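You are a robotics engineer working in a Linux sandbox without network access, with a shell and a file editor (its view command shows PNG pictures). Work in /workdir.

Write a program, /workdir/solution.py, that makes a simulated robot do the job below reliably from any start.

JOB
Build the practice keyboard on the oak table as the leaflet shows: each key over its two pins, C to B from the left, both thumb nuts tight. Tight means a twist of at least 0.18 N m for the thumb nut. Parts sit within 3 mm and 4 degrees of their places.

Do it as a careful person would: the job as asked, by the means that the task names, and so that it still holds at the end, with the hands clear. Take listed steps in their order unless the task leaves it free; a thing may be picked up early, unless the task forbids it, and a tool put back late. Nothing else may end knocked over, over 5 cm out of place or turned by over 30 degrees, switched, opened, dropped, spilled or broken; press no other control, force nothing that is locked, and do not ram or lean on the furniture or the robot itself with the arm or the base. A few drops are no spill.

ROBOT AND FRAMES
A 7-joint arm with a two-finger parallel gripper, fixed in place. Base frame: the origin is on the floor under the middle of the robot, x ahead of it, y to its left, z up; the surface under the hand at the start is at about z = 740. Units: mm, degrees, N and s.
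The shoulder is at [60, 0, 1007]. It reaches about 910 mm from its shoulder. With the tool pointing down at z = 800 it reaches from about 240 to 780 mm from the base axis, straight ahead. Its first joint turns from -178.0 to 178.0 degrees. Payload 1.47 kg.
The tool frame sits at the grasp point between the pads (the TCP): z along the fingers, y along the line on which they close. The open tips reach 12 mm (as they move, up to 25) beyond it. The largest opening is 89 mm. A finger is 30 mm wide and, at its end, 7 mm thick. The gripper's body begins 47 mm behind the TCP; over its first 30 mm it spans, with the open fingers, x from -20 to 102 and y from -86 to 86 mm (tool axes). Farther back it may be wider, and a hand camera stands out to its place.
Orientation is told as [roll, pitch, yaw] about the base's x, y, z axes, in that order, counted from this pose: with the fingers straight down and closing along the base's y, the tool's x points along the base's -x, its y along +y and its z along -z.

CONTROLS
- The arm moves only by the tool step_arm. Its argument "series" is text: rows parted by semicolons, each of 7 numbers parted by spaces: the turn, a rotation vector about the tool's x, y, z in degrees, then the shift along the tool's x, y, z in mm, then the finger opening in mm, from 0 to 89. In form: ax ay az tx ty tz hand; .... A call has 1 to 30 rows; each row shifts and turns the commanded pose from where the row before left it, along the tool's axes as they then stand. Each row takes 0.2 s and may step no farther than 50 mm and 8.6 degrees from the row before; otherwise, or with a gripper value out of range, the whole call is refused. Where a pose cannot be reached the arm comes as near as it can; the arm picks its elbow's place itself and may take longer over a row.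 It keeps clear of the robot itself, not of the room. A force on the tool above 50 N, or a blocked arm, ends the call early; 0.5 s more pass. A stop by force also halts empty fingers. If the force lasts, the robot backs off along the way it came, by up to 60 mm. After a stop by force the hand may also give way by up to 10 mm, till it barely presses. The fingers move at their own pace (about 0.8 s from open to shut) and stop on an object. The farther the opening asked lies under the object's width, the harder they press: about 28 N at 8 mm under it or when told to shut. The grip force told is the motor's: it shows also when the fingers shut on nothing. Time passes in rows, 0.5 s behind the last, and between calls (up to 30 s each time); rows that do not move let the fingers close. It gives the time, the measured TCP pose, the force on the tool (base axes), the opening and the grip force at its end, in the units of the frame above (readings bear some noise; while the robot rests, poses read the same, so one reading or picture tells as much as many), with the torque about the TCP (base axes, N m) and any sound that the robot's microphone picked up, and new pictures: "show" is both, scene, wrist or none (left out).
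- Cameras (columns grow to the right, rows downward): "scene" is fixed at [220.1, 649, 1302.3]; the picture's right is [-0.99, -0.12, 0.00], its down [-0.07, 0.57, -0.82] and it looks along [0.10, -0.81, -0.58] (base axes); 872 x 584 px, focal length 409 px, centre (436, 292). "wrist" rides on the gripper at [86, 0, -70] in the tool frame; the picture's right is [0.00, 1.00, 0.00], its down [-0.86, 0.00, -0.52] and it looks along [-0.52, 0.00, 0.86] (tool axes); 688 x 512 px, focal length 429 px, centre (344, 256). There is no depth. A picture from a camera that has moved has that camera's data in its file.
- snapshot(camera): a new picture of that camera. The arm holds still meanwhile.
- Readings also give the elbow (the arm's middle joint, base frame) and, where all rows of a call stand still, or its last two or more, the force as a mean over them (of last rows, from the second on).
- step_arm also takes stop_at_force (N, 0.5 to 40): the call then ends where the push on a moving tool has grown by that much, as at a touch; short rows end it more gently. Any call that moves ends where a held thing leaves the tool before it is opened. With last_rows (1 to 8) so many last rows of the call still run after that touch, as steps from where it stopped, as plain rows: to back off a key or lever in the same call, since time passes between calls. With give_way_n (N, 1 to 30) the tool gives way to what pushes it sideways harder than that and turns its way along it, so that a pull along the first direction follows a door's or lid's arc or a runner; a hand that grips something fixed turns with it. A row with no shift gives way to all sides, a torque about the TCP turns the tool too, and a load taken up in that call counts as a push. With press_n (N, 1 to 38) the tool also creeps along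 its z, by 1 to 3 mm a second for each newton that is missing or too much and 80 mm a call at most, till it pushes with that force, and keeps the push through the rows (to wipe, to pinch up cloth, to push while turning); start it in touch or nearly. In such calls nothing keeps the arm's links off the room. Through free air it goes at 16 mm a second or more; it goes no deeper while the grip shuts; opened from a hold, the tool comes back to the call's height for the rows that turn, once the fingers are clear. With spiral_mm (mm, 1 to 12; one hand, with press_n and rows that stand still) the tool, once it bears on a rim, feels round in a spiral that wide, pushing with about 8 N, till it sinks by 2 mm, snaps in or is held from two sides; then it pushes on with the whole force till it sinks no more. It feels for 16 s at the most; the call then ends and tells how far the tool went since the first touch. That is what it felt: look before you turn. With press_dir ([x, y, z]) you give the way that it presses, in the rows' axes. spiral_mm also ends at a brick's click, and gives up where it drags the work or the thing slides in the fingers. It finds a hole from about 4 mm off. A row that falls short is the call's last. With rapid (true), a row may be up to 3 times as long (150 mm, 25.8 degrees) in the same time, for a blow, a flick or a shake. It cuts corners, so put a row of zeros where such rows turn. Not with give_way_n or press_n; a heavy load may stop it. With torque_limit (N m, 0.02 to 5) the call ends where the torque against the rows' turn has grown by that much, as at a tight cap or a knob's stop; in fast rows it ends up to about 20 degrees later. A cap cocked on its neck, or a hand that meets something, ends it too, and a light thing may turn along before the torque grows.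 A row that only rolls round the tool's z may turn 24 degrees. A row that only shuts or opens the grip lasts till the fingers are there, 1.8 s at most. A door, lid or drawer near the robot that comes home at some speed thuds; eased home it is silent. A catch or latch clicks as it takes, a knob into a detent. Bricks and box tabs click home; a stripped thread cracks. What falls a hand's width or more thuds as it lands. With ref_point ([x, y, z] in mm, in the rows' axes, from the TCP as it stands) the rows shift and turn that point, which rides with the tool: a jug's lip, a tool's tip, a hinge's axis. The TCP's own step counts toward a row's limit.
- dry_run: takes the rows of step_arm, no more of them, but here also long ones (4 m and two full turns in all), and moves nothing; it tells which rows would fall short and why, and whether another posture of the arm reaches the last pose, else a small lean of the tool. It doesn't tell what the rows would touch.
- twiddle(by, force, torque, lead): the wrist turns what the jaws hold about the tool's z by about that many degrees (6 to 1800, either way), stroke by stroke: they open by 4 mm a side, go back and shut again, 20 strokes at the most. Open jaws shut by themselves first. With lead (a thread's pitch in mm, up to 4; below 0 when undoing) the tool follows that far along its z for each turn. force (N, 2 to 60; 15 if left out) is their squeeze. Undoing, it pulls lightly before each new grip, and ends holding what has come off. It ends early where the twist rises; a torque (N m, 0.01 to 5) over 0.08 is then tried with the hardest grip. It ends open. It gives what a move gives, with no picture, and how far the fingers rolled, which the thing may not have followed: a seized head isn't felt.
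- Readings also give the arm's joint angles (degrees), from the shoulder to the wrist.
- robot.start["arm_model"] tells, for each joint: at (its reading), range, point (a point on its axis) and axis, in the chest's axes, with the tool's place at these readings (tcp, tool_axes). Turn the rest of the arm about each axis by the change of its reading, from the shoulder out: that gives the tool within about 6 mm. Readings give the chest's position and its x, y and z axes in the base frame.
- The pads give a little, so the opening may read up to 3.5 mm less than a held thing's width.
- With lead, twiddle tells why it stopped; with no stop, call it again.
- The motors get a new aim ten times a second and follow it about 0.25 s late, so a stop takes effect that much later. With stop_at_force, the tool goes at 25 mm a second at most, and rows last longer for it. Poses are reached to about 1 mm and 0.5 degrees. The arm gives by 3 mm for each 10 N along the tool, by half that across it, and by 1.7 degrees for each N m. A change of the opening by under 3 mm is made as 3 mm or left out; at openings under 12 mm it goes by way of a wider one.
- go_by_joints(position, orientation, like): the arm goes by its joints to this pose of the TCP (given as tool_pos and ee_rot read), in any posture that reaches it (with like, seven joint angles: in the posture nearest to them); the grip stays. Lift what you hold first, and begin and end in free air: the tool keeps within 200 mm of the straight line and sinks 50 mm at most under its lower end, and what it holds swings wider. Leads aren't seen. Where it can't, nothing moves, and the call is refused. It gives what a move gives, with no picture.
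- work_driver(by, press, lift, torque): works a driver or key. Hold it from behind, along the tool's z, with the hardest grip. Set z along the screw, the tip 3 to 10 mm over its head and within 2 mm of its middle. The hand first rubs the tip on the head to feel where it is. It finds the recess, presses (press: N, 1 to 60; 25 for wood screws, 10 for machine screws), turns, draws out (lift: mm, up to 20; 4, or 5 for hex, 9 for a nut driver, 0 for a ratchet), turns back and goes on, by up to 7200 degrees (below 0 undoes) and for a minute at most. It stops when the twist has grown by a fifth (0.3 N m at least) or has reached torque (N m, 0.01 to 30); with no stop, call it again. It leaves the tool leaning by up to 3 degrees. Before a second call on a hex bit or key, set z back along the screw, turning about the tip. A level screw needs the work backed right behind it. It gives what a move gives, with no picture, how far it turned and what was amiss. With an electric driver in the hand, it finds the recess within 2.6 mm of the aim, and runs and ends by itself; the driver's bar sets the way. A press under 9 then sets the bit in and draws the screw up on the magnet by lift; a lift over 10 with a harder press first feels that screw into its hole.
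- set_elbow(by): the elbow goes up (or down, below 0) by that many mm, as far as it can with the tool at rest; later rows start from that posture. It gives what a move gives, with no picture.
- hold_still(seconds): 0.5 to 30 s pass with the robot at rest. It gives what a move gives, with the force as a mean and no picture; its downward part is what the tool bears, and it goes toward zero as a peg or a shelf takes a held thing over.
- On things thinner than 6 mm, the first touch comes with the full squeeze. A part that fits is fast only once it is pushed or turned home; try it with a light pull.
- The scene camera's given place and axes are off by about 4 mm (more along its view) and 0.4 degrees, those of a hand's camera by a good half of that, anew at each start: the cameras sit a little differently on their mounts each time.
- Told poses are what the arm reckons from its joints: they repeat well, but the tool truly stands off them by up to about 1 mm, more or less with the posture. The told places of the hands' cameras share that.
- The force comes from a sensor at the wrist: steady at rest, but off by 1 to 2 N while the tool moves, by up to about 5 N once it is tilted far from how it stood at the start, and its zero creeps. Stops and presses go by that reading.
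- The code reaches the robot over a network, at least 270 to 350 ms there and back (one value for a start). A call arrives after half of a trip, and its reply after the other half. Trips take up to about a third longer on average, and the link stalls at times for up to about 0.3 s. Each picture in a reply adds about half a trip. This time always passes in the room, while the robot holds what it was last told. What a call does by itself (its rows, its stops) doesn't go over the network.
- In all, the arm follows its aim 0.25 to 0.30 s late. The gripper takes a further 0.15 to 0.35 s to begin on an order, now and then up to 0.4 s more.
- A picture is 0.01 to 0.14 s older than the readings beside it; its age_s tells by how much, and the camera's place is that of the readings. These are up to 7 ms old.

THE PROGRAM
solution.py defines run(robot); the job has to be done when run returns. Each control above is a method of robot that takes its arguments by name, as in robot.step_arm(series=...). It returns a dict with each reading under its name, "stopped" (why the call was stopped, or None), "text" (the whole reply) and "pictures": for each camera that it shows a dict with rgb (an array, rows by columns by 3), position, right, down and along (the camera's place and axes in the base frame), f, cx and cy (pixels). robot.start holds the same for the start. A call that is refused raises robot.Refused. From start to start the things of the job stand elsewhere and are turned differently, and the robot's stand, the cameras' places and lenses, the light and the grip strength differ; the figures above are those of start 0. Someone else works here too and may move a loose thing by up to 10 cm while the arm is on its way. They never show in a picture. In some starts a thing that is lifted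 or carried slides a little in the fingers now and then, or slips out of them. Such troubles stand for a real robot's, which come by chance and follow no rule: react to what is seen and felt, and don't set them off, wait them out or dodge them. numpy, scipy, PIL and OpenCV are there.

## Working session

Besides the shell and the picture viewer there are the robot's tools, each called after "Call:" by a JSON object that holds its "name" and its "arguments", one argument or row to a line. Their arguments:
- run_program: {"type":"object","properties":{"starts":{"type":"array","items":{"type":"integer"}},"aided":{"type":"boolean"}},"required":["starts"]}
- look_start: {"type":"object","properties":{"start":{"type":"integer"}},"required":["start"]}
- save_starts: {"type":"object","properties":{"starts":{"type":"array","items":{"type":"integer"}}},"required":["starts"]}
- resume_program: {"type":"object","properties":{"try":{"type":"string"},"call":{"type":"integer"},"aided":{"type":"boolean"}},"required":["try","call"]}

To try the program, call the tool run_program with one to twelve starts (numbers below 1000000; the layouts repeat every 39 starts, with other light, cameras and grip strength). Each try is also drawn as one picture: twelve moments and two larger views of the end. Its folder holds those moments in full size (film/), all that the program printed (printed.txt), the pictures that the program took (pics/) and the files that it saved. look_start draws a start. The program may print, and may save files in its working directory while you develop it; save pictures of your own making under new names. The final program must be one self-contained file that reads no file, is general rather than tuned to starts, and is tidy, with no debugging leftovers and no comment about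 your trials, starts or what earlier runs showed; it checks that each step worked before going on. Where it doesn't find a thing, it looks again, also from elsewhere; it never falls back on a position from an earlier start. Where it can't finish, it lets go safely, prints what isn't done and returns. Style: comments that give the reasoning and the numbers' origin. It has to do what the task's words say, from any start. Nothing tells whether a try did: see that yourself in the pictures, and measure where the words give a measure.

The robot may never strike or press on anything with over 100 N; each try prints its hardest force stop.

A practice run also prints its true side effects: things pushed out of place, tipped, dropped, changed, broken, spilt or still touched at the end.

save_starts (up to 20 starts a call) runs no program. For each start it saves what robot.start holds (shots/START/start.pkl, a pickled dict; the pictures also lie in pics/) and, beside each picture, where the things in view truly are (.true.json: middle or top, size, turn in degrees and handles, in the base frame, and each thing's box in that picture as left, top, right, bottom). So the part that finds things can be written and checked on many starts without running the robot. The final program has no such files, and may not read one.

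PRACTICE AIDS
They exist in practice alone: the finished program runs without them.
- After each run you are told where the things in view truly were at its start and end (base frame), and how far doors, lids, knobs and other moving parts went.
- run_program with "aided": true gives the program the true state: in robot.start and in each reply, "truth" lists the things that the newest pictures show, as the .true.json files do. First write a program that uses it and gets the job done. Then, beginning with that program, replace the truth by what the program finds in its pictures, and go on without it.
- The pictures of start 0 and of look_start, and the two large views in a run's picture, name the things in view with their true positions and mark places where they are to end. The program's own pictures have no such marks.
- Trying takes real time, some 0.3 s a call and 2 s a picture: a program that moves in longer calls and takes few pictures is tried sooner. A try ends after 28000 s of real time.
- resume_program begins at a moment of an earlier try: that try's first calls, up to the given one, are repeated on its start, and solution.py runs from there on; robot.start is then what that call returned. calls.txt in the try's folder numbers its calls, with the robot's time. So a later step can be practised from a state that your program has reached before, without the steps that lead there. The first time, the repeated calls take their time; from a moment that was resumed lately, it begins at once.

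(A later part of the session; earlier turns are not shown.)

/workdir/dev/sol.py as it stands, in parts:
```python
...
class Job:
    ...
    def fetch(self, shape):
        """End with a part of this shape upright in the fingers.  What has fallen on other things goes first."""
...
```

```bash
cd /workdir; cat src/f_job.py
```

```text
# ---------------------------------------------------------------- the job

Hold = namedtuple('Hold', 'places tips opening pins lowest')
# places: where along the part the fingers go; they then pass between the rows of pins and leave the holes in view.
# tips: the fingertips' height over the part's underside.  opening: round the part, to take it and to leave it.
# pins: the top of what the part goes over.  lowest: the fingertips stay above the neighbours, whose top this is.
HOLDS = {'white': Hold((-26, 23), 7, 20, PIN_TOP, KEY_TOP),
         'sharp': Hold((-26, 23), 7, 20, PIN_TOP, KEY_TOP),
         'block': Hold((37,), 20, 35, STUD_TOP, KEY_TOP),
         'rail': Hold((20,), 6, 22, STUD_TOP, KEY_TOP + 12),
         'nut': Hold((0,), 3, 35, STUD_TOP, NUT_SEAT)}
CARRY = 96.         # a carried part's underside over the table, clear of the studs
LOOK_OPENING = 50.  # leaves a part in view between the fingers
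# Holes leave about 0.7 mm of play, and the hand is off by about as much: after a miss it tries the next millimetre.
NUDGES = [pose(x, y) for x, y in sorted(product(range(-2, 3), repeat=2), key=np.linalg.norm)[:13]]
TWIST, LEAST_TWIST = .27, .21   # N m: the job asks for 0.18
PITCH = 1.          # the studs are M6
IN_HAND = np.array([10, .5, 3, .5, 3, .3])   # the pads leave a part free only to slide and tip between them


class Job:
    def __init__(self, robot):
        self.robot, self.arm = robot, Arm(robot)
        self.camera = Camera(robot.start['pictures']['wrist'], self.arm.at)
        self.frame = self.leaflet = None
        self.loose = []     # the parts on the table
        self.built = []     # the parts on the frame
        self.spots = []     # where long parts have lain: known to be bare table
        self.bumps = []     # tool poses at which the fingers have met something
        self.held = None    # the part in the fingers, with its pose on the tool
        self.todo = [list(step) for step in STEPS]

    # ---- moving

    def room(self, points, ignore=None):
        """The least gap between these points and anything known."""
        points = points.reshape(-1, 3)
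        gaps = [radius(points.T).min() - 90]
        if self.leaflet is not None:
            gaps.append(gap_to_leaflet(self.leaflet, points) - 5)
        if self.frame is not None:
            gaps += [gap_to(Part(shape, self.frame), points) for shape in (BOARD, PINS)]
        return min(gaps + [gap_to(part, points) for part in self.loose + self.built if part is not ignore])

    def can_reach(self, *poses):
        return all(abs(arc_of(T)[3]) < 168 and self.arm.joints(T) is not None for T in poses)

    def route(self, goal, opening, around=None):
        """Poses and joint angles that lead to goal, if need be by way of a higher or nearer arc; or None."""
        arm, body = self.arm, hand_points(opening)
        if self.held:
            body = np.vstack([body, apply(self.held.pose, part_points(self.held.shape))])
        start, end = arc_of(arm.aim), arc_of(goal)
        start[3] = np.clip(start[3], -165, 165)
        routes = [[start, end]] + [[start, (start + end) / 2 + [0, 0, up, 0, 0, 0], end] for up in (0, 30)]
        for aside, up, r in product((0, 10, -10), (10, 80, 200), (650, 570, 490, 410, 330)):
            z = max(start[2], end[2]) + up
            routes.append([start, np.r_[r, start[1] + aside, z, start[3:]], np.r_[r, end[1] + aside, z, end[3:]], end])
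        ends = np.array([apply(T, body) for T in (arm.forward(arm.angles)[0], goal)])
        for route in routes:
            poses = stages(route)
            angles = [arm.joints(T) for T in poses]
            if any(q is None for q in angles):
                continue
            way = np.array([apply(T, body) for a, b in zip([arm.angles] + angles, angles) for T in arm.path(a, b)])
            if self.room(way) > min(14, self.room(ends) - 1) and way[..., 2].min() > ends[..., 2].min() - 10 \
                    and (around is None or gap_to(around, way) > 0):
                return list(zip(poses, angles))
        return None

    def travel(self, goal, opening=None, around=None):
        arm = self.arm
        if opening is not None and abs(arm.width - opening) > 3:
            arm.grip(opening)
        route = self.route(goal, arm.width, around)
        if route is None:
            raise Trouble('there is no free way for the hand')
        for T, angles in route:
            self.arrive(T, arm.swing(T, angles))

    def arrive(self, goal, stopped):
        if stopped or np.linalg.norm((self.arm.at - goal)[:3, 3]) > 8:
            raise Trouble(stopped or 'the arm has fallen short')

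    def move(self, goal, step=15, opening=None):
        self.arrive(goal, self.arm.line(goal, step, opening))

    def feel(self, goal, step, force):
        """Move straight and gently.  False if something was in the way."""
        return not self.arm.line(goal, step, stop_at_force=force)

    # ---- looking

    def look(self):
        view = View(self.robot.snapshot(camera='wrist')['pictures']['wrist'], self.arm.width, self.camera)
        if self.leaflet is not None:
            view.hide(apply(self.leaflet, LEAFLET))
        return view

    def overlook(self, *stations):
        """Pictures from above, one from each radius and bearing that the hand can get to."""
        views = []
        for r, toward in stations:
            toward = min(toward, MAST - 35)
            # Leaning 31 degrees, the camera looks straight down.  Farther out it passes over the leaflet.
            T = hand_pose(0, 0, 0, toward, np.interp(r, (400, 450, 700, 790), (22, 31, 31, 50)))
            T[:3, 3] = np.r_[polar(r, toward), np.interp(r, (380, 600), (1100, 1170))] \
                - T[:3, :3] @ self.camera.on_tool[:3, 3]
            with suppress(Trouble):
                self.travel(T, 89)
                views.append(self.look())
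        if not views:
            raise Trouble('the hand cannot get to where it could see')
        return views

    def look_round(self, attempt):
        """Two arcs of overlapping pictures that cover the table on both sides of the frame."""
        shift, near, far = ((0, 390, 690), (12, 480, 780), (-12, 340, 600))[attempt % 3]
        toward = bearing(self.frame[:2, 3]) + shift
        return self.overlook(*[(far, toward + turn) for turn in (-42, -14, 14, 42)],
                             *[(near, toward + turn) for turn in (58, 29, 0, -29, -58)])

    def look_at(self, point):
        """Renew what is known of the table round a point, with views from four sides."""
        r, aside = radius(point), np.degrees(120 / max(radius(point), 340))
        self.update(self.overlook(*[(np.clip(r + out, 340, 780), bearing(point) + turn)
                                    for out, turn in ((-30, -aside), (100, 0), (-30, aside), (-130, 0))]))

    def survey(self, attempt=0):
        """Find the frame, learn how the camera sits, and find the leaflet and the parts; three attempts at most."""
        try:
            views = self.locate(attempt)
        except Trouble:
            if attempt == 2:
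                raise
            self.camera.reset()
            self.frame = self.leaflet = None
            return self.survey(attempt + 1)
        self.loose = find_parts(views, self.frame)
        if self.missing():
            self.loose = find_parts(views + self.look_round(attempt + 1), self.frame)

    def locate(self, attempt):
        """Place the frame and the leaflet.  Returns the views of the table that this took."""
        views = []
        for r, toward in [(420, b) for b in (15, 50, -20, 85, -55)] + [(690, b) for b in range(-50, 100, 28)]:
            with suppress(Trouble):
                views += self.overlook((r + 30 * attempt, toward + 9 * attempt))
                self.frame = find_frame(views)
            if self.frame is not None:
                break
        else:
            raise Trouble('the frame is not to be seen')
        views += self.look_round(attempt)
        self.camera.balance(views, self.frame)
        self.leaflet = find_leaflet(views, self.frame)
        if self.leaflet is None:
            raise Trouble('the leaflet is not to be seen')
        for view in views:
            view.hide(apply(self.leaflet, LEAFLET))
        self.calibrate(views)
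        return views

    def missing(self):
        """How many parts of each shape are still needed and not known to lie on the table."""
        return Counter(place.shape for step in self.todo for place in step) \
            - Counter(part.shape.upright for part in self.loose)

    def calibrate(self, views):
        """Views of the felts from all sides show how the camera sits; those from where keys go in place the frame."""
        close = []
        for x, y, z, yaw in ((-30, -20, 180, -100), (-30, 20, 180, 100), (0, 45, 120, 0), (0, -45, 120, 0)):
            self.travel(self.frame @ hand_pose(x, y, z, yaw), 89)
            close.append(self.look())
        leeway = [10, 10, 1, 1e-3, 1e-3, 5]
        frame, tally = fit(FRAME, self.frame, views + close, leeway, (20, 10, 5, 3, 1.5), calibrate=True)
        frame, tally = fit(FRAME, frame, close[2:], leeway, (2, 1.5))
        if agreement(tally) < .7:
            raise Trouble('the frame cannot be measured')
        self.frame = frame

    def update(self, views):
        """Take the parts that these views show in place of those remembered there."""
        found = [part for part in find_parts(views, self.frame) if part.shape.kind == 'nut'
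                 or Part(part.shape, fit(part.shape, part.pose, views, [10, 5, 4, 1, 2, 3], (4, 2))[0]).flat]
        for part in self.loose:
            if any(other.covers(part.spine, 2).mean() > .3 for other in found):
                continue
            if not any(view.colours(part.spine)[1].all() for view in views):
                found.append(part)
            elif part.flat and not part.shape.quarters:   # a hole may have been at the rim of the picture
                found += filter(None, [confirm(part.shape, part.pose, views)])
        before, self.loose = self.loose, found
        wanted = dict([(shape, count) for shape, count in self.missing().items() if shape is not NUT][:3])
        if wanted:
            self.loose += find_fallen(views, wanted, self.loose + self.built, self.frame, before)
        if self.missing()[NUT]:
            self.loose += find_tumbled(views, self.missing()[NUT], self.loose + [Part(BOARD, self.frame)])
        if self.missing()[NUT]:
            self.loose += find_nuts_on_keys(views, self.loose, self.frame)

    # ---- taking a part

    def clearance(self, T, opening, part):
        """The room for the fingers round a part; 3 mm less for each time that they have met something there."""
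        bumps = sum(np.linalg.norm((T - bump)[:3, 3]) < 10 and abs(T[:3, 1] @ bump[:3, 1]) > .95 for bump in self.bumps)
        return min(self.room(apply(T, hand_points(opening)), part), 10) - 3 * bumps

    def upright_grasp(self, part, ignore=None):
        """A grasp with which the part can be set in, or None."""
        hold, width, options = HOLDS[part.shape.kind], part.shape.width, []
        turns = {'rail': (0, 180), 'nut': range(0, 360, 30)}.get(part.shape.kind, (0,))
        for (rank, x), turn in product(enumerate(hold.places), turns):
            tool = pose(yaw=turn) @ hand_pose(x, 0, hold.tips + tip_length(width), 0)
            T = part.pose @ tool
            gap = self.clearance(T, hold.opening, ignore or part)
            if gap > -.5 and self.can_reach(T, raised(T, CARRY)):
                # Close beside a neighbour the fingers open 3 mm less.
                grasp = Grasp(tool, width, hold.opening - 3 * (gap < 3))
                options.append((min(gap, 5) - rank - abs(arc_of(T)[3]) / 200, grasp))
        return max(options, key=lambda option: option[0])[1] if options else None

    def can_take(self, part, grasp, ignore=None):
        T = part.pose @ grasp.tool
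        return self.clearance(T, grasp.opening, ignore or part) > 1 \
            and apply(T, hand_points(grasp.opening))[:, 2].min() > TABLE + .5 \
            and self.room(apply(T @ pose(z=-CARRY), hand_points(LOOK_OPENING)), part) > 10 \
            and self.can_reach(T, raised(T, 40), T @ pose(z=-CARRY))

    def ready(self, part, ignore=None):
        """Whether a part can be dealt with where it lies: taken to be set in or, if it has fallen over, righted."""
        if not part.flat:
            return False
        if not part.shape.quarters:
            return bool(self.upright_grasp(part, ignore))
        if part.shape.upright is NUT:
            return any(self.can_take(part, grasp, ignore) for grasp, _ in tipping_grasps(part.shape))
        return self.can_take(part, slanting_grasp(part.shape), ignore)

    def free_spots(self, part, ready=True):
        """Poses in which the part can lie on the table (ready, and with reach to spare), the nearest first."""
        shape = part.shape
        places = [spot @ pose(yaw=turn) @ pose(-shape.middle[0]) @ shape.rest
                  for spot, turn in product(self.spots, (0, 180))]
        places = [T for T in places if self.room(apply(T, part_points(shape)), part) > 3
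                  and (not ready or all(self.ready(Part(shape, pose(x) @ T), part) for x in (0, 8)))]
        return sorted(places, key=lambda T: np.linalg.norm(Part(shape, T).spine - part.spine))

    def sight(self, part):
        """Renew a part's pose from where the hand is.  False if it is not to be seen there."""
        shape, views = part.shape, [self.look()]
        seen, tally = fit(shape, part.pose, views, reaches=(12, 6, 3, 1.5))
        # On the keyboard a part's edges stand out less than on the table.
        if agreement(tally) < (.6 if part.flat else .4) \
                or not shape.quarters and agreement(tally[len(shape.solids):]) < .4:
            return False
        if shape is BLOCK and part.flat and upside_down(seen, views):
            raise Trouble(f'the {shape.name} lies upside down')
        part.pose = seen
        return True

    def sight_from_sides(self, part, over):
        """The keyboard can hide what has fallen beside it, so the camera tries the other sides."""
        for turn in (180, 90, -90):
            T = hand_pose(*part.middle[:2], over[2, 3] + 20, yaw_of(over) + turn)
            if self.route(T, LOOK_OPENING):
                self.travel(T)
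                if self.sight(part):
                    return True
        return False

    def take(self, part, grasp):
        """Look closely and grip."""
        shape, over = part.shape, grasp.tool @ pose(z=-CARRY)
        self.travel(part.pose @ over, LOOK_OPENING)
        if not self.sight(part):
            if not self.sight_from_sides(part, part.pose @ over):
                raise Trouble(f'the {shape.name} is not where it was')
            self.travel(part.pose @ over)
        self.close_on(part, grasp)
        self.loose.remove(part)
        if shape.kind in ('white', 'sharp', 'block') and part.flat:
< truncated lines 283-349 >
...ight, stand = part.shape.upright, self.standing_room(part)
        self.take(part, slanting_grasp(part.shape))
        self.lift()
        self.carry_to(stand @ inv(part.shape.turn))
        self.put_down(stand @ inv(part.shape.turn))
        grasp, pole = slanting_grasp(upright), Part(POLE, pose(*apply(stand, upright.middle)[:2], TABLE))
        self.travel(stand @ grasp.tool @ pose(z=-CARRY), around=pole)
        self.close_on(Part(upright, stand), grasp)
        self.move(raised(self.arm.aim, CARRY))
        self.look_at(self.lay_aside().middle)

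    def tip_over(self, nut):
        """Turn a fallen nut a quarter nearer to upright."""
        grasp, leave = next(pair for pair in tipping_grasps(nut.shape) if self.can_take(nut, pair[0]))
        self.take(nut, grasp)
        self.lift()
        self.held = Part(NUT, inv(leave))
        self.look_at(self.lay_aside().middle)

    def plan_shift(self, part):
        """How to get a part to a spot where it is ready, or at least flat: a grasp, the spot, whether to drag it."""
        carry, places = None, self.free_spots(part) + ([] if part.flat else self.free_spots(part, False))
        for grasp in any_grasps(part.shape) if places else ():
            if not self.can_take(part, grasp):
                continue
            T, hand = part.pose @ grasp.tool, hand_points(grasp.opening)
            body = np.vstack([hand, apply(inv(grasp.tool), part_points(part.shape))])
            needed = min(5, self.room(apply(T, body), part) - 1)
            for place in places:
                end = place @ grasp.eased
                if self.room(apply(end, hand), part) < 3 or not self.can_reach(end, raised(end, CARRY)):
                    continue
                # Drawn over the table it cannot fall; but turned far, its end would sweep unknown ground.
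                way = blend(raised(T, 4), raised(end, 4))
                if part.flat and abs(wrap(yaw_of(place) - yaw_of(part.pose))) < 45 and self.can_reach(*way[::4]) \
                        and self.room(np.array([apply(step, body) for step in way]), part) > needed:
                    return grasp, place, True
                carry = carry or (grasp, place, False)
            if carry:
                break
        return carry

    def shift(self, part):
        """Move a part that is not ready to a better spot."""
        grasp, place, drag = self.plan_shift(part)
        self.take(part, grasp)
        self.held.pose = inv(grasp.eased)
        if drag:
            self.move(raised(self.arm.aim, 4))
            if not self.feel(raised(place @ grasp.eased, 4), 10, 8):
                raise Trouble(f'the {part.shape.name} met something on its way')
        else:
            self.lift()
            self.carry_to(place)
        self.put_down(place)
        self.loose.append(Part(part.shape, place))
        self.look_at(self.loose[-1].middle)

    def at_hand(self, shape):
        """The nearest part of this shape that can be taken upright, with the grasp; or None."""
        for part in sorted(self.loose, key=lambda part: radius(part.middle)):
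            grasp = part.shape is shape and part.flat and self.upright_grasp(part)
            if grasp:
                return part, grasp
        return None

    def distance(self, shape):
        """Zero for a part that lies ready; else how far out the nearest of its shape is."""
        if self.at_hand(shape):
            return 0
        return min((radius(part.middle) for part in self.loose if part.shape is shape), default=np.inf)

    def fetch(self, shape):
        """End with a part of this shape upright in the fingers.  What has fallen on other things goes first."""
        for _ in range(8):
            stray = [part for part in self.loose if not part.flat and self.plan_shift(part)]
            parts = [part for part in self.loose if part.shape.upright is shape]
            choice = self.at_hand(shape)
            if choice and not stray:
                self.take(*choice)
                if not self.sight(choice[0]):   # moved along its length, a part still comes between the fingers
                    self.held = None
                    raise Trouble(f'the {shape.name} is not held by the right place')
                return self.lift()
            if not stray + parts:
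                break
            parts.sort(key=lambda part: (part.shape.quarters > 0, radius(part.middle)))
            part = next((part for part in stray + parts if self.ready(part) or self.plan_shift(part)), None)
            if part is None:
                raise Trouble(f'the {shape.name} cannot be reached')
            if not self.ready(part):
                self.shift(part)
            elif part.shape.upright is NUT:
                self.tip_over(part)
            else:
                self.turn_over(part)
        raise Trouble(f'no {shape.name} lies ready')

    # ---- setting it in

    def measure(self):
        """Learn how the part sits in the fingers now."""
        view, shape, best = self.look(), self.held.shape, (0, None)
        for slide in (0, -6, 6, -12, 12):
            T, tally = fit(shape, view.tool @ self.held.pose @ pose(slide), [view], IN_HAND, (16, 8, 4, 2))
            best = max(best, (min(agreement(tally), agreement(tally[len(shape.solids):])), T), key=lambda b: b[0])
            if best[0] > .6:
                break
        if best[0] < .4:
            raise Trouble(f'the {shape.name} cannot be made out in the fingers')
        self.held.pose = inv(view.tool) @ best[1]

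    def measuring_pose(self, goal):
        """High over goal, and askew, so that no edge on the frame can be taken for one of the held part."""
        return raised(goal, TABLE + CARRY - goal[2, 3]) @ inv(self.held.pose) @ pose(yaw=12)

    def come_over(self, goal):
        """Bring the held part to just over the pins.  Returns how far their tops are above goal."""
        height = self.frame[2, 3] + HOLDS[self.held.shape.kind].pins - goal[2, 3]
        if self.arm.aim[2, 3] < self.measuring_pose(goal)[2, 3] - 5:
            self.move(raised(self.arm.aim, self.measuring_pose(goal)[2, 3] - self.arm.aim[2, 3]), 8)
        self.move(self.measuring_pose(goal))
        self.measure()
        self.move(raised(goal, height + 14) @ inv(self.held.pose))
        for gap in (7, 2.5):   # each step corrects the one before
            self.move(raised(goal, height + gap) @ inv(self.held.pose), 2)
        return height

    def lower(self, T, height, above):
        """Lower the held part from over its pins till the tool is that far above T.  False if it stays on them."""
        arm = self.arm
        if self.feel(raised(T, max(height - 4, above)), 1, 3) and self.feel(raised(T, above), 2, 3.5):
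            return True
        # A stud can stop a part twice: at its tip and at the end of its thread.  Keys would tip in the fingers.
        for _ in range(3 if self.held.shape.kind in ('block', 'rail', 'nut') else 0):
            if arm.at[2, 3] < T[2, 3] + above + 1.5:
                break
            arm.spiral()
        return arm.at[2, 3] < T[2, 3] + above + 1.5

    def touch(self, top):
        """Press the shut fingers on what is under them.  Returns how far above this height they are stopped."""
        arm = self.arm
        T = raised(arm.aim, top + tip_length(0) - arm.aim[2, 3])
        self.move(raised(T, 30))
        arm.grip(0)
        self.move(raised(T, 20))
        self.feel(raised(T, -6), 2, 6)
        stand = arm.at[2, 3] - T[2, 3]
        self.move(raised(T, 30))
        return stand

    def seated(self, shape, goal):
        """Check a part that has just been left: a key by sight, the others by a push on their top."""
        if shape.kind in ('block', 'rail'):
            return abs(self.touch(goal[2, 3] + shape.height)) < 3
        self.move(raised(self.arm.aim, 25))
        self.move(raised(self.arm.aim, 35), opening=89)
        return sits(shape, goal, self.look())

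    def set_in(self, goal):
        """Lower the held part over its pins as far as the fingers have room, and let it slide home."""
        arm, shape = self.arm, self.held.shape
        hold = HOLDS[shape.kind]
        for nudge in NUDGES:
            height = self.come_over(nudge @ goal)
            T = nudge @ goal @ inv(self.held.pose)
            x, _, z = apply(inv(self.frame) @ T, hand_points(arm.width)).T
            # Where the part has slid, the fingers may come down over a row of pins.
            over_pins = np.minimum(abs(x), abs(x - 47)) < 5
            above = max((np.where(over_pins, max(PIN_TOP, hold.lowest), hold.lowest) + 1.5 - z).max(), .5)
            if not self.lower(T, height, above):
                continue
            T = raised(arm.aim, T[2, 3] + above - arm.aim[2, 3])
            arm.through([T] * 3, hold.opening - 2)
            self.held = None
            if self.seated(shape, goal):
                return
            # If it has stuck on the way down, the fingers can take it again where they left it.
            arm.grip(hold.opening - 2)
            self.move(raised(T, 25))
            self.feel(T, 2, 3)
            arm.grip(0)
            if arm.width < shape.width - 4:
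                if shape.kind in ('white', 'sharp'):   # it lies lower than the fingertips, so it is down after all
                    return
                raise Trouble(f'the {shape.name} does not sit right and cannot be taken again')
            self.held = Part(shape, inv(T) @ raised(goal, 5))
            self.move(raised(T, 25), 5)
        raise Trouble(f'the {shape.name} does not go over its pins')

    def start_nut(self, goal):
        """Set the held nut on its stud, whose tip enters it by 5 mm before the thread bites."""
        for nudge in NUDGES:
            height = self.come_over(nudge @ goal)
            if self.lower(nudge @ goal @ inv(self.held.pose), height, height - 4):
                self.feel(raised(self.arm.aim, -5), 1, 4)
                self.arm.grip(HOLDS['nut'].opening)
                nut, self.held = self.arm.at @ self.held.pose, None
                return nut
        raise Trouble('the thumb nut does not go on its stud')

    def screw(self, nut, way, torque, lowest):
        """One run of strokes on a nut, from over its axis.  Returns whether the twist rose to that torque."""
        arm = self.arm
        z = max(arm.aim[2, 3], lowest + HOLDS['nut'].tips + tip_length(NUT.width))
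        self.move(hand_pose(*nut[:2, 3], z, yaw_of(arm.aim)))
        return 'torque asked' in (arm.order('twiddle', by=1800 * way, force=15, torque=torque, lead=PITCH * way) or '')

    def tighten(self, nut, seat):
        """Screw a nut down; its six turns take three runs.  A weak grip is asked for less at the end."""
        for torque in [TWIST] * 6 + [LEAST_TWIST] * 2:
            tight = self.screw(nut, 1, torque, seat)
            if self.arm.width < NUT.width:
                raise Trouble('the thumb nut is no longer on its stud')
            if tight:
                break
        stand = self.touch(seat + NUT.height)
        if stand > 2.5:
            self.unscrew(nut, seat + stand)
            raise Trouble('the thumb nut has jammed on its way down')
        if not tight:
            print('A thumb nut is down, but the fingers slip before it is tight.')

    def unscrew(self, nut, height):
        """End with the nut in the fingers."""
        arm, tool = self.arm, hand_pose(0, 0, HOLDS['nut'].tips + tip_length(NUT.width), 0)
        arm.grip(HOLDS['nut'].opening)
        self.feel(raised(arm.aim, height + tool[2, 3] - arm.aim[2, 3]), 3, 5)
        for _ in range(6):
            self.screw(nut, -1, 3 * TWIST, height)
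            if arm.width < NUT.width + 2:
                arm.grip(0)
                self.held = Part(NUT, inv(tool))
                break

    def install(self, place):
        goal = self.frame @ place.pose
        if self.held:
            self.let_go()
        self.fetch(place.shape)
        if place.shape is NUT:   # any turn will do, so the wrist takes the middle of its range
            goal = goal @ pose(yaw=-arc_of(goal @ inv(self.held.pose))[3])
        if place.shape is RAIL and (self.arm.at @ self.held.pose)[:3, 0] @ goal[:3, 0] < 0:   # its ends are alike
            goal = goal @ pose(yaw=180)
        self.travel(self.measuring_pose(goal))
        if place.shape is NUT:
            self.tighten(self.start_nut(goal), goal[2, 3])
        else:
            self.set_in(goal)
        self.built.append(Part(place.shape, goal))
        self.rise()

    def rise(self):
        """Draw the hand back along its fingers till it is clear of everything on the table."""
        self.arm.line(self.arm.aim @ pose(z=min(self.arm.aim[2, 3] - TABLE - CARRY - 30, 0)), 15)

    # ---- when something has gone wrong

    def let_go(self):
        """Draw the hand back.  What it still holds is laid on the table."""
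        arm = self.arm
        if arm.width < 5:
            self.held = None
        if not self.held:
            arm.grip(min(arm.width + 8, 89))
        self.rise()
        if self.held:
            self.lay_aside()

    def recover(self, shape, attempt):
        """Look again: first where the hand was, then all round, and each time from elsewhere."""
        here = self.arm.at[:2, 3]
        self.let_go()
        self.look_at(here)
        if self.missing()[shape] or attempt > 1:
            self.update(self.look_round(attempt))

    def build(self):
        for step in self.todo:
            failures = Counter()
            while step:
                # What is out of easy reach or has failed twice waits for the rest of its step, which makes room.
                place = min(step, key=lambda place: (failures[place.name] // 2, self.distance(place.shape)))
                try:
                    self.install(place)
                    step.remove(place)
                except Trouble:
                    failures[place.name] += 1
                    if failures[place.name] == 6:
                        raise
                    for _ in range(3):
                        with suppress(Trouble):
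                            self.recover(place.shape, failures[place.name])
                            break

    def withdraw(self):
        """End with empty fingers, well clear.  A part for which there is no spot is set down where the hand is."""
        with suppress(Trouble):
            self.let_go()
        with suppress(Trouble):
            if self.held:
                self.feel(raised(self.arm.aim, TABLE - self.arm.aim[2, 3]), 3, 3)
                self.arm.grip(self.arm.width + 8)
                self.rise()
            self.move(raised(self.arm.aim, 80))


def run(robot):
    job = Job(robot)
    try:
        job.arm.unfold()
        job.survey()
        job.build()
        print('The keyboard is built.')
    except Trouble as trouble:
        print(f'Stopped: {trouble}.  Not fitted:', ', '.join(place.name for step in job.todo for place in step))
    job.withdraw()
```

```bash
cd /workdir; cat dev/trace.py; wc -l runs/055_*/trace.txt; head -60 runs/055_start1013/trace.txt | cut -c1-200
```

```text
import sys as _sys, pickle as _pickle, time as _time
_log=open('trace.txt','w',buffering=1);_views=[];_J=[]
def _p(*a): print(*a,file=_log)
def _who():
    f=_sys._getframe(2);n=[]
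    while f:
        if f.f_code.co_name[0] not in '_<' and 'solution' in f.f_code.co_filename and f.f_code.co_name not in('run','through','note','order','line','arrive','swing'): n.append(f.f_code.co_name)
        f=f.f_back
    return '<'.join(n[:3])
def _rel(T):
    F=_J[0].frame if _J and _J[0].frame is not None else np.eye(4)
    T=inv(F)@T;return '(%.2f %.2f %.2f | %.2f %.2f %.2f)'%(*T[:3,3],*Rotation.from_matrix(T[:3,:3] if T[2,2]>-.5 else T[:3,:3]*[1,-1,-1]).as_euler('ZYX',degrees=True))
class _Robot:
    def __init__(s,r): s.r=r;s.start=r.start;s.Refused=r.Refused;s.n=globals().get('_N0',0)
    def __getattr__(s,k):
        def call(**kw):
            s.n+=1
            try: o=getattr(s.r,k)(**kw)
            except s.Refused as e: _p('#%d'%s.n,k,_who(),'REFUSED',e);raise
            if 'tool_pos' in o:
                T=pose(*o['tool_pos'],*o['ee_rot'][::-1]);T[:3,:3]=T[:3,:3]@LEVEL
                extra=[l for l in o['text'].split('\n') if l.split(':')[0] not in('t','tool_pos','ee_rot','wrist_force','moment','width','grasp_force','joint angles','elbow','chest position','chest axes','mean force') and 'joints allow' not in l]
                extra=[l[:110] for l in extra]
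                _p('#%d t%.0f'%(s.n,o['t']),k if k!='step_arm' else '',_who(),_rel(T),'F',*o['wrist_force'],'M',*o['moment'],'w',o['width'],o['grasp_force'],'q',*[int(x) for x in o['joint angles']],*extra)
            else: _p('#%d'%s.n,k,_who(),'view',len(_views))
            return o
        return call
_look=Job.look
def _look2(self):
    v=_look(self);v.fits=[];v.index=len(_views);_views.append((v.told,self.arm.width,_sys._getframe(1).f_code.co_name,v.fits));return v
Job.look=_look2
_fit=fit
def fit(shape,T,views,*a,**k):
    R,t=_fit(shape,T,views,*a,**k);w=_who()
    if 'find_' not in w and 'update' not in w:
        _p('   fit',shape.name,w,_rel(R),'moved',(inv(T)@R)[:3,3].round(2),turn_of(inv(T)@R).round(2),t.astype(int).tolist())
        for v in views: getattr(v,'fits',[]).append((shape.name,R))
    if k.get('calibrate'): c=views[0].camera.correction;_p('   mount',c[:3,3].round(2),turn_of(c).round(3))
    return R,t
_ti=Trouble.__init__
def _ti2(s,*a): _p('   !! TROUBLE',*a,_who());_ti(s,*a)
Trouble.__init__=_ti2
_ji=Job.__init__
def _ji2(s,r): _J.append(s);_ji(s,r)
Job.__init__=_ji2
_fp=find_parts
def find_parts(views,*a,**k):
    P=_fp(views,*a,**k);_p('   parts',len(P),*['%s(%.0f,%.0f,%.0f)%.2f'%(p.shape.name[:3],*p.middle[:2],yaw_of(p.pose),p.score) for p in P]);return P
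_ff=find_fallen
def find_fallen(views,wanted,*a):
    P=_ff(views,wanted,*a);_p('   fallen',[x.name for x in wanted],'views',[v.index for v in views],*['%s q%d %s %.2f %s'%(p.shape.name,p.shape.quarters,_rel(p.pose),p.score,'flat' if p.flat else 'RAISED') for p in P]);return P
_states={}
def _state(j):
    P=lambda p:(p.shape.name,p.pose.tolist(),p.shape.quarters)
    return dict(cam={k:v.tolist() for k,v in j.camera.__dict__.items()},frame=j.frame.tolist(),leaflet=j.leaflet.tolist(),loose=[P(p) for p in j.loose],spots=[T.tolist() for T in j.spots],held=P(j.held) if j.held else None,todo=[[p.name for p in st] for st in j.todo],opening=j.arm.opening,aim=j.arm.aim.tolist())
_in=Job.install
def _in2(s,place,*a):
    _p('==',place.name,'at call',s.robot.n);_states[s.robot.n]=_state(s);return _in(s,place,*a)
Job.install=_in2
def _save():
    _pickle.dump(_states,open('jobs.pkl','wb'))
    j=_J[0];_pickle.dump(dict(views=_views,cam=j.camera.__dict__,frame=j.frame,leaflet=j.leaflet,loose=[(p.shape.name,p.pose) for p in j.loose]),open('state.pkl','wb'))
    import resource;_p('cpu %.0f'%_time.process_time(),'mem',resource.getrusage(0).ru_maxrss//1024)
_run=run
def run(robot):
    try: _run(_Robot(robot))
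    finally: _save()
def _mark(s,label=''):
    _p('==',label,'at call',s.robot.n);_states[s.robot.n]=_state(s)
_ft=find_tumbled
def find_tumbled(views,*a):
    P=_ft(views,*a);_p('   tumbled','views',[v.index for v in views],*['%s %.2f'%(_rel(p.pose),p.score) for p in P]);return P
   570 runs/055_start1001/trace.txt
   609 runs/055_start1002/trace.txt
   564 runs/055_start1007/trace.txt
   645 runs/055_start1013/trace.txt
   661 runs/055_start1023/trace.txt
   655 runs/055_start1028/trace.txt
   613 runs/055_start1050/trace.txt
   601 runs/055_start1052/trace.txt
   553 runs/055_start1056/trace.txt
   631 runs/055_start1064/trace.txt
   567 runs/055_start1082/trace.txt
   549 runs/055_start1094/trace.txt
  7218 total
#1 t1 go_by_joints unfold (482.40 -226.90 1069.70 | -178.70 -0.10 0.00) F -0.2 0.2 -0.7 M -0.03 -0.04 0.0 w 88.8 0.0 q -44 0 16 99 0 80 150
#2 t6 go_by_joints travel<overlook<locate (419.90 96.90 1013.10 | 15.00 -25.60 0.00) F 0.0 0.2 -0.1 M -0.05 -0.02 0.01 w 88.8 0.1 q 15 -40 0 153 0 41 0
#3 snapshot look<overlook<locate view 0
#4 t9 go_by_joints travel<overlook<look_round (44.43 -433.51 326.20 | -39.67 -31.00 0.20) F -0.2 0.2 0.9 M -0.04 0.03 0.01 w 88.8 0.0 q -37 11 -1 98 0 39 0
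#5 snapshot look<overlook<look_round view 1
#6 t12 go_by_joints travel<overlook<look_round (178.97 -151.11 326.80 | -11.57 -30.80 -0.00) F 0.1 0.3 0.1 M -0.08 0.01 -0.01 w 88.8 0.1 q -11 11 0 97 0 39 0
#7 snapshot look<overlook<look_round view 2
#8 t15 go_by_joints travel<overlook<look_round (165.41 165.43 326.70 | 16.43 -30.90 -0.10) F 0.2 0.0 0.0 M -0.03 0.03 0.02 w 88.8 0.1 q 15 11 1 98 0 39 0
#9 snapshot look<overlook<look_round view 3
#10 t18 go_by_joints travel<overlook<look_round (7.22 436.00 325.20 | 44.43 -30.80 -0.20) F 0.3 -0.3 -0.5 M 0.05 0.0 0.05 w 88.8 0.0 q 43 12 1 97 0 39 0
#11 snapshot look<overlook<look_round view 4
#12 t21 go_by_joints travel<overlook<look_round (-293.47 271.99 265.60 | 60.33 -22.40 0.00) F 0.5 0.0 0.0 M 0.01 0.06 0.04 w 88.8 0.1 q 59 -46 0 156 1 48 0
#13 snapshot look<overlook<look_round view 5
#14 t24 go_by_joints travel<overlook<look_round (-173.02 156.24 266.70 | 31.43 -22.10 0.00) F 0.5 0.1 -0.4 M -0.01 0.05 0.03 w 88.8 0.0 q 31 -46 0 155 0 48 0
#15 snapshot look<overlook<look_round view 6
#16 t26 go_by_joints travel<overlook<look_round (-123.80 -5.81 266.60 | 2.33 -21.90 0.10) F 0.3 0.4 0.1 M -0.08 0.05 -0.01 w 88.8 0.1 q 2 -46 0 155 0 48 0
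#17 snapshot look<overlook<look_round view 7
#18 go_by_joints travel<overlook<look_round REFUSED it found no way there; nothing moved
   !! TROUBLE it found no way there; nothing moved travel<overlook<look_round
#19 t31  travel<overlook<look_round (-158.49 -169.31 266.50 | -26.27 -22.00 0.30) F 0.2 0.4 0.3 M -0.09 0.05 -0.02 w 88.8 0.1 q -17 -46 -8 155 -8 49 6
#20 snapshot look<overlook<look_round view 8
#21 go_by_joints travel<overlook<look_round REFUSED it found no way there; nothing moved
   !! TROUBLE it found no way there; nothing moved travel<overlook<look_round
#22 t37  travel<overlook<look_round (-269.26 -295.68 267.70 | -55.57 -22.20 -0.50) F 0.0 0.6 0.5 M -0.09 0.02 -0.02 w 88.8 0.0 q -22 -52 -27 154 -32 56 25
#23 snapshot look<overlook<look_round view 9
#24 t41 go_by_joints travel<calibrate<locate (-30.14 -20.79 179.90 | -100.17 0.10 0.10) F 0.3 0.5 0.2 M -0.07 0.05 -0.01 w 88.8 0.1 q -1 -4 1 130 0 54 99
#25 snapshot look<calibrate<locate view 10
#26 t47 go_by_joints travel<calibrate<locate (-30.43 19.01 179.80 | 100.03 0.20 0.10) F -0.3 -0.1 -0.1 M 0.02 -0.05 0.0 w 88.8 0.0 q 7 -4 -2 129 0 54 -94
#27 snapshot look<calibrate<locate view 11
#28 t51 go_by_joints travel<calibrate<locate (-0.25 44.52 120.10 | -0.27 0.10 -0.10) F -0.2 0.3 -0.1 M -0.05 -0.03 0.0 w 88.8 0.1 q 10 7 -1 127 0 45 8
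#29 snapshot look<calibrate<locate view 12
#30 t54 go_by_joints travel<calibrate<locate (-0.01 -44.28 120.30 | -0.27 0.10 -0.10) F 0.3 0.0 -0.5 M 0.0 0.04 0.0 w 88.8 0.0 q 3 6 -6 127 1 45 -3
#31 snapshot look<calibrate<locate view 13
   fit frame calibrate<locate<survey (0.83 -0.99 -0.12 | -0.13 0.00 -0.00) moved [ 0.83 -0.99 -0.12] [-0.    0.   -0.13] [[800, 790], [474, 473], [671, 593]]
   mount [-0.16  0.73 -3.52] [0.169 0.248 0.147]
   fit frame calibrate<locate<survey (0.84 -1.07 -0.04 | -0.13 0.00 -0.00) moved [ 0.02 -0.08  0.08] [ 0.    0.   -0.01] [[184, 184], [86, 86], [192, 173]]
   parts 17 end(635,-255,-107)0.97 A k(585,295,90)0.92 G k(377,294,90)0.92 sha(399,-257,-88)0.92 end(536,-251,-88)0.91 key(326,-36,-92)0.86 sha(448,-237,83)0.84 E k(339,281,87)0.84 F k(529,332,89)0.83
== C key at call 31
#32 t65  grip<travel<take (-0.86 -43.41 120.34 | -0.14 0.10 0.00) F 0.4 0.0 -0.5 M 0.0 0.06 0.0 w 50.0 0.0 q 3 6 -6 127 1 45 -3
#33 t69 go_by_joints travel<take<fetch (-32.02 326.61 128.94 | -91.74 -0.20 -0.20) F 0.5 0.0 -0.2 M 0.0 0.08 0.0 w 50.0 0.1 q 40 21 -1 105 0 53 130
#34 snapshot look<sight<take view 14
   fit C key sight<take<fetch (-32.50 300.60 0.04 | -92.00 0.00 0.00) moved [-0.18  0.23  0.  ] [-0.    0.   -0.15] [[102, 102], [53, 52], [14, 14], [20, 20]]
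#35 t71  move<close_on<take (-31.62 326.91 83.14 | -91.74 -0.10 -0.20) F 0.0 0.2 0.0 M -0.03 0.0 0.0 w 20.0 0.0 q 39 25 -1 107 0 47 130
#36 t73  move<close_on<take (-32.02 326.31 68.74 | -91.74 -0.10 -0.20) F 0.3 -0.3 0.0 M 0.04 0.05 0.0 w 20.0 0.2 q 39 27 -1 108 0 45 130
#37 t76  feel<close_on<take (-31.72 326.41 32.04 | -91.74 -0.20 -0.20) F 0.2 0.1 -0.4 M -0.02 0.03 0.0 w 20.0 0.0 q 39 31 -1 108 0 40 130
#38 t78  grip<close_on<take (-31.52 326.31 33.14 | -92.24 -0.20 -0.20) F 0.2 0.0 0.0 M 0.0 0.04 0.0 w 12.4 22.1 q 40 30 -1 108 0 40 130
#39 snapshot look<sight<fetch view 15
   fit C key sight<fetch<install (-32.49 300.74 0.04 | -92.21 0.00 0.00) moved [-0.14  0.    0.  ] [-0.    0.   -0.21] [[90, 90], [1, 0], [24, 24], [32, 30]]
#40 t80  move<lift<fetch (-31.82 326.21 72.54 | -92.24 -0.10 -0.20) F 0.2 0.1 -0.7 M 0.01 0.02 0.0 w 12.4 21.7 q 40 26 -1 108 0 45 130
#41 t82  move<lift<fetch (-31.32 326.41 128.44 | -92.24 -0.10 -0.20) F 0.4 0.3 -0.6 M -0.02 0.06 0.0 w 12.4 22.3 q 40 21 -1 105 0 53 130
#42 t85 go_by_joints travel<install<build (-25.68 74.71 128.24 | -12.14 0.20 0.20) F 0.4 0.1 -0.8 M 0.0 0.08 0.0 w 11.9 22.4 q 15 3 -3 130 0 46 24
#43 t86  move<come_over<set_in (-25.48 75.21 128.34 | -12.14 0.20 0.20) F 0.3 0.0 -0.8 M 0.0 0.07 0.0 w 11.9 22.1 q 15 3 -3 130 0 46 24
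#44 snapshot look<measure<come_over view 16
   fit C key measure<come_over<set_in (-0.70 69.31 95.53 | -12.27 0.72 0.32) moved [-0.63 -0.33 -0.41] [ 0.12  0.63 -0.1 ] [[87, 87], [1, 1], [24, 24], [32, 24]]
#45 t88  move<come_over<set_in (-25.78 75.91 102.74 | 0.26 -0.60 -0.20) F 0.4 -0.1 -0.8 M 0.01 0.08 0.0 w 11.9 22.1 q 15 5 -2 132 0 41 12
#46 t90  move<come_over<set_in (-25.88 75.71 96.84 | 0.16 -0.50 -0.20) F 0.2 -0.3 -0.7 M 0.03 0.05 0.01 w 11.9 22.1 q 15 6 -2 132 0 40 12
#47 t92  move<come_over<set_in (-25.98 75.61 91.84 | 0.16 -0.50 -0.20) F 0.2 -0.2 -0.5 M 0.03 0.04 0.0 w 11.9 21.8 q 15 7 -2 133 0 39 12
#48 t94  feel<lower<set_in (-25.78 75.61 84.94 | 0.16 -0.50 -0.20) F 0.3 0.0 -0.5 M 0.0 0.07 0.01 w 11.9 21.7 q 15 7 -2 133 0 38 12
#49 t96  feel<lower<set_in (-25.58 75.71 74.44 | 0.16 -0.50 -0.20) F 0.6 0.2 -0.5 M -0.04 0.11 0.0 w 11.9 21.6 q 15 9 -2 133 0 36 12
#50 t98  set_in<install<build (-25.48 75.71 74.54 | 0.16 -0.50 -0.20) F 0.6 0.2 0.3 M -0.04 0.09 0.01 w 17.6 0.0 q 15 9 -2 133 0 36 12
```

```bash
cd /workdir; cat > /tmp/m.py <<'E'
import re,glob,collections,ast
import numpy as np
d=collections.defaultdict(list)
for f in sorted(glob.glob('runs/055_*/trace.txt')):
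    for l in open(f):
        m=re.match(r'\s+fit (.*?) sight<fetch.* (\[\[.*\]\])',l)
        if m:
            t=np.array(ast.literal_eval(m.group(2)));name=m.group(1)
            ns={'sharp':2,'end block':1,'key rail':1,'thumb nut':1}.get(name,2)
            a=t[:,1].sum()/max(t[:,0].sum(),1);b=t[ns:,1].sum()/max(t[ns:,0].sum(),1)
            d[name if 'key' not in name or 'rail' in name else 'white'].append((round(a,2),round(b,2),f[9:18]))
for k,v in d.items():
    print(k,len(v),'min all',sorted(v)[:3],'min marks',sorted(v,key=lambda x:x[1])[:3])
E
python /tmp/m.py; for s in 1002 1007 1064 1013 1028; do echo "--- $s"; grep -B5 -A3 "fingers met" runs/055_start$s/trace.txt | cut -c1-260; done
```

```text
white 86 min all [(np.float64(0.82), np.float64(0.56), 'start1082'), (np.float64(0.82), np.float64(0.57), 'start1082'), (np.float64(0.83), np.float64(0.58), 'start1082')] min marks [(np.float64(0.82), np.float64(0.56), 'start1082'), (np.float64(0.82), np.float64(0.57), 'start1082'), (np.float64(0.83), np.float64(0.58), 'start1082')]
sharp 62 min all [(np.float64(0.86), np.float64(0.63), 'start1082'), (np.float64(0.88), np.float64(0.64), 'start1052'), (np.float64(0.88), np.float64(0.76), 'start1052')] min marks [(np.float64(0.86), np.float64(0.63), 'start1082'), (np.float64(0.88), np.float64(0.64), 'start1052'), (np.float64(0.89), np.float64(0.66), 'start1082')]
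end block 24 min all [(np.float64(0.67), np.float64(0.58), 'start1007'), (np.float64(0.7), np.float64(0.6), 'start1082'), (np.float64(0.7), np.float64(0.65), 'start1094')] min marks [(np.float64(0.67), np.float64(0.58), 'start1007'), (np.float64(0.7), np.float64(0.6), 'start1082'), (np.float64(0.7), np.float64(0.65), 'start1094')]
key rail 12 min all [(np.float64(0.86), np.float64(0.79), 'start1050'), (np.float64(0.9), np.float64(0.5), 'start1023'), (np.float64(0.9), np.float64(0.61), 'start1082')] min marks [(np.float64(0.9), np.float64(0.5), 'start1023'), (np.float64(0.9), np.float64(0.61), 'start1082'), (np.float64(0.92), np.float64(0.62), 'start1002')]
thumb nut 26 min all [(np.float64(0.98), np.float64(1.0), 'start1013'), (np.float64(0.98), np.float64(1.0), 'start1013'), (np.float64(0.98), np.float64(1.0), 'start1082')] min marks [(np.float64(1.0), np.float64(1.0), 'start1001'), (np.float64(1.0), np.float64(1.0), 'start1001'), (np.float64(1.0), np.float64(1.0), 'start1002')]
--- 1002
#78 snapshot look<sight<take view 22
   fit F key sight<take<fetch (9.25 305.75 0.18 | 94.65 0.00 -0.00) moved [-0.31 -0.47  0.  ] [0.   0.   0.04] [[104, 104], [56, 54], [14, 14], [20, 20]]
#79 t136  move<close_on<take (11.30 279.39 82.78 | 94.48 0.10 0.10) F -0.1 -0.4 0.0 M 0.04 -0.01 0.01 w 19.6 0.1 q 70 45 0 74 0 60 -67
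#80 t137  move<close_on<take (11.08 280.31 69.58 | 94.48 0.00 -0.00) F -0.2 -0.4 0.0 M 0.06 -0.02 0.0 w 19.6 0.1 q 70 46 0 75 0 58 -67
#81 t141  feel<close_on<take (11.51 280.17 43.08 | 94.48 0.10 -0.00) F -0.5 -0.1 1.0 M 0.04 0.0 0.01 w 19.6 0.1 q 70 49 1 75 -1 55 -67 stopped in row 12: the force on the tool changed by as much as was asked; the commanded pose now lies on the r
   !! TROUBLE the fingers met something at the F key close_on<take<fetch
#82 t143  grip<let_go<recover (11.58 279.95 43.08 | 94.48 0.00 -0.00) F 0.1 -0.2 -0.1 M 0.02 0.02 0.0 w 27.6 0.1 q 70 49 1 75 -1 55 -67
#83 t145  rise<let_go<recover (10.94 279.46 125.48 | 94.48 0.10 0.10) F -0.2 -0.3 -0.4 M 0.03 -0.01 0.0 w 27.6 0.1 q 70 42 2 72 -1 65 -67
#84 t147  grip<travel<overlook (11.15 279.81 125.98 | 94.48 0.00 -0.00) F -0.6 -0.1 -0.1 M -0.01 -0.09 0.0 w 88.8 0.0 q 70 42 2 71 -1 65 -67
--- 1007
#103 snapshot look<sight<take view 26
   fit F key sight<take<fetch (11.72 294.48 0.39 | 90.35 0.00 0.00) moved [0.23 0.42 0.  ] [-0.   0.  -0.1] [[102, 102], [56, 53], [14, 14], [20, 20]]
#104 t176  move<close_on<take (12.30 267.55 82.79 | 90.34 -0.20 0.00) F -0.3 0.7 -0.1 M -0.09 -0.04 0.0 w 20.0 0.0 q 25 21 1 113 0 44 -63
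#105 t177  move<close_on<take (12.00 268.25 68.89 | 90.34 -0.20 -0.10) F -0.4 0.5 -0.4 M -0.06 -0.05 0.0 w 20.0 0.0 q 27 23 0 114 0 42 -64
#106 t180  feel<close_on<take (12.20 268.65 43.49 | 90.34 -0.20 0.00) F -0.3 0.6 -0.1 M -0.07 -0.04 0.0 w 20.0 0.2 q 27 26 0 114 0 39 -64 stopped in row 11: the force on the tool changed by as much as was asked; the commanded pose now lies on the r
   !! TROUBLE the fingers met something at the F key close_on<take<fetch
#107 t182  grip<let_go<recover (12.10 268.65 43.49 | 90.34 -0.20 -0.10) F -0.4 0.5 -0.1 M -0.07 -0.06 0.0 w 28.0 0.0 q 27 26 0 114 0 39 -64
#108 t185  rise<let_go<recover (11.49 269.15 126.69 | 90.34 -0.20 -0.10) F -0.4 0.6 -0.3 M -0.08 -0.05 0.0 w 28.0 0.1 q 26 17 0 111 0 50 -63
#109 t187  grip<travel<overlook (11.60 269.05 126.79 | 90.34 -0.20 -0.10) F -0.4 0.5 -0.3 M -0.06 -0.05 0.0 w 88.8 0.1 q 26 17 0 111 0 50 -63
--- 1064
#99 snapshot look<sight<take view 32
   fit F key sight<take<fetch (13.60 319.84 1.05 | 90.65 0.00 0.00) moved [0.34 0.31 0.  ] [-0.    0.   -0.11] [[102, 102], [53, 52], [14, 14], [20, 20]]
#100 t196  move<close_on<take (13.90 293.95 83.55 | 90.68 0.20 0.20) F -0.6 -0.5 -0.1 M 0.07 -0.08 0.01 w 20.0 0.1 q 80 51 2 64 -2 64 -52
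#101 t197  move<close_on<take (14.04 293.95 70.95 | 90.68 -0.00 0.00) F -0.6 -0.2 0.3 M 0.03 -0.09 0.01 w 20.0 0.0 q 80 52 2 65 -2 62 -52
#102 t200  feel<close_on<take (13.69 294.02 44.95 | 90.68 0.10 0.10) F -0.1 -0.8 0.7 M 0.04 0.03 0.02 w 20.0 0.5 q 80 54 2 66 -2 60 -52 stopped in row 12: the force on the tool changed by as much as was asked; the commanded pose now lies on the r
   !! TROUBLE the fingers met something at the F key close_on<take<fetch
#103 t202  grip<let_go<recover (13.83 294.02 44.95 | 90.68 0.10 0.10) F 0.0 -0.2 -0.1 M 0.03 0.01 0.01 w 28.1 0.1 q 80 54 2 66 -2 59 -52
#104 t204  rise<let_go<recover (13.90 294.23 128.05 | 90.68 -0.00 0.10) F 0.2 -0.4 -0.5 M 0.04 0.02 0.02 w 28.1 0.0 q 79 48 3 61 -2 69 -52
#105 t207  grip<travel<overlook (13.90 294.23 127.85 | 90.68 0.10 0.10) F -0.3 -0.2 0.0 M 0.02 -0.04 0.01 w 88.8 0.0 q 79 48 3 61 -2 69 -52
--- 1013
#57 snapshot look<sight<take view 18
   fit D key sight<take<fetch (129.75 287.84 0.05 | 85.38 -0.00 -0.00) moved [ 0.23 -0.44  0.  ] [0.   0.   0.06] [[102, 102], [60, 56], [14, 14], [20, 20]]
#58 t111  move<close_on<take (127.74 262.21 82.85 | 85.16 -0.20 0.20) F 0.4 -0.3 -0.1 M 0.04 0.06 0.0 w 20.0 0.0 q 24 44 2 76 -1 59 -58
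#59 t113  move<close_on<take (127.54 261.51 69.45 | 85.16 -0.20 0.20) F 0.0 -0.1 0.0 M 0.01 -0.01 0.0 w 20.0 0.1 q 24 45 2 77 -1 57 -58
#60 t116  feel<close_on<take (128.24 262.21 42.75 | 85.16 -0.20 -0.20) F 0.1 0.3 0.7 M -0.01 0.03 0.0 w 20.0 0.0 q 24 47 2 77 -2 54 -58 stopped in row 13: the force on the tool changed by as much as was asked; the commanded pose now lies on the r
   !! TROUBLE the fingers met something at the D key close_on<take<fetch
#61 t118  grip<let_go<recover (128.24 262.11 42.85 | 85.16 -0.20 -0.10) F 0.2 0.0 -0.3 M 0.0 0.03 0.0 w 28.1 0.1 q 24 47 2 77 -1 54 -58
#62 t120  rise<let_go<recover (128.04 262.21 126.15 | 85.16 -0.20 -0.20) F 0.2 -0.1 -0.4 M 0.01 0.02 0.0 w 28.1 0.1 q 23 41 2 74 -2 63 -58
#63 t123  grip<travel<overlook (128.04 262.11 125.65 | 85.16 -0.20 -0.10) F 0.1 0.0 -0.4 M 0.0 0.01 0.0 w 88.3 0.1 q 23 41 2 74 -2 64 -58
--- 1028
#62 snapshot look<sight<take view 19
   fit E key sight<take<fetch (-189.66 260.47 1.51 | 92.05 0.00 -0.00) moved [ 0.5   0.43 -0.  ] [ 0.   -0.    0.05] [[102, 102], [53, 52], [14, 14], [18, 18]]
#63 t106  move<close_on<take (-188.52 234.26 84.41 | 91.81 0.10 -0.20) F -0.2 0.4 0.6 M -0.06 -0.02 0.01 w 20.1 0.1 q 70 4 10 138 -1 37 -54
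#64 t107  move<close_on<take (-188.59 234.47 69.81 | 91.81 0.10 -0.20) F -0.2 0.2 0.1 M -0.03 -0.04 -0.01 w 20.1 0.0 q 70 6 10 138 -2 34 -53
#65 t110  feel<close_on<take (-188.59 234.61 43.61 | 91.81 0.10 -0.20) F -0.2 0.0 1.1 M -0.04 -0.04 0.01 w 20.1 0.0 q 70 10 10 139 -4 30 -52 stopped in row 11: the force on the tool changed by as much as was asked; the commanded pose now lies on the r
   !! TROUBLE the fingers met something at the E key close_on<take<fetch
#66 t112  grip<let_go<recover (-188.52 234.54 43.61 | 91.81 0.10 -0.20) F -0.4 0.2 0.5 M -0.03 -0.05 0.01 w 28.1 0.1 q 70 10 10 139 -4 30 -52
#67 t114  rise<let_go<recover (-188.59 234.05 128.21 | 91.81 0.00 -0.30) F -0.1 0.2 0.3 M -0.03 -0.02 0.01 w 28.1 0.2 q 69 -1 11 136 0 44 -55
#68 t117  grip<travel<overlook (-188.45 234.05 128.11 | 91.81 0.10 -0.20) F -0.1 0.1 0.4 M -0.02 -0.01 -0.01 w 88.8 0.0 q 69 -1 11 136 0 44 -55
```

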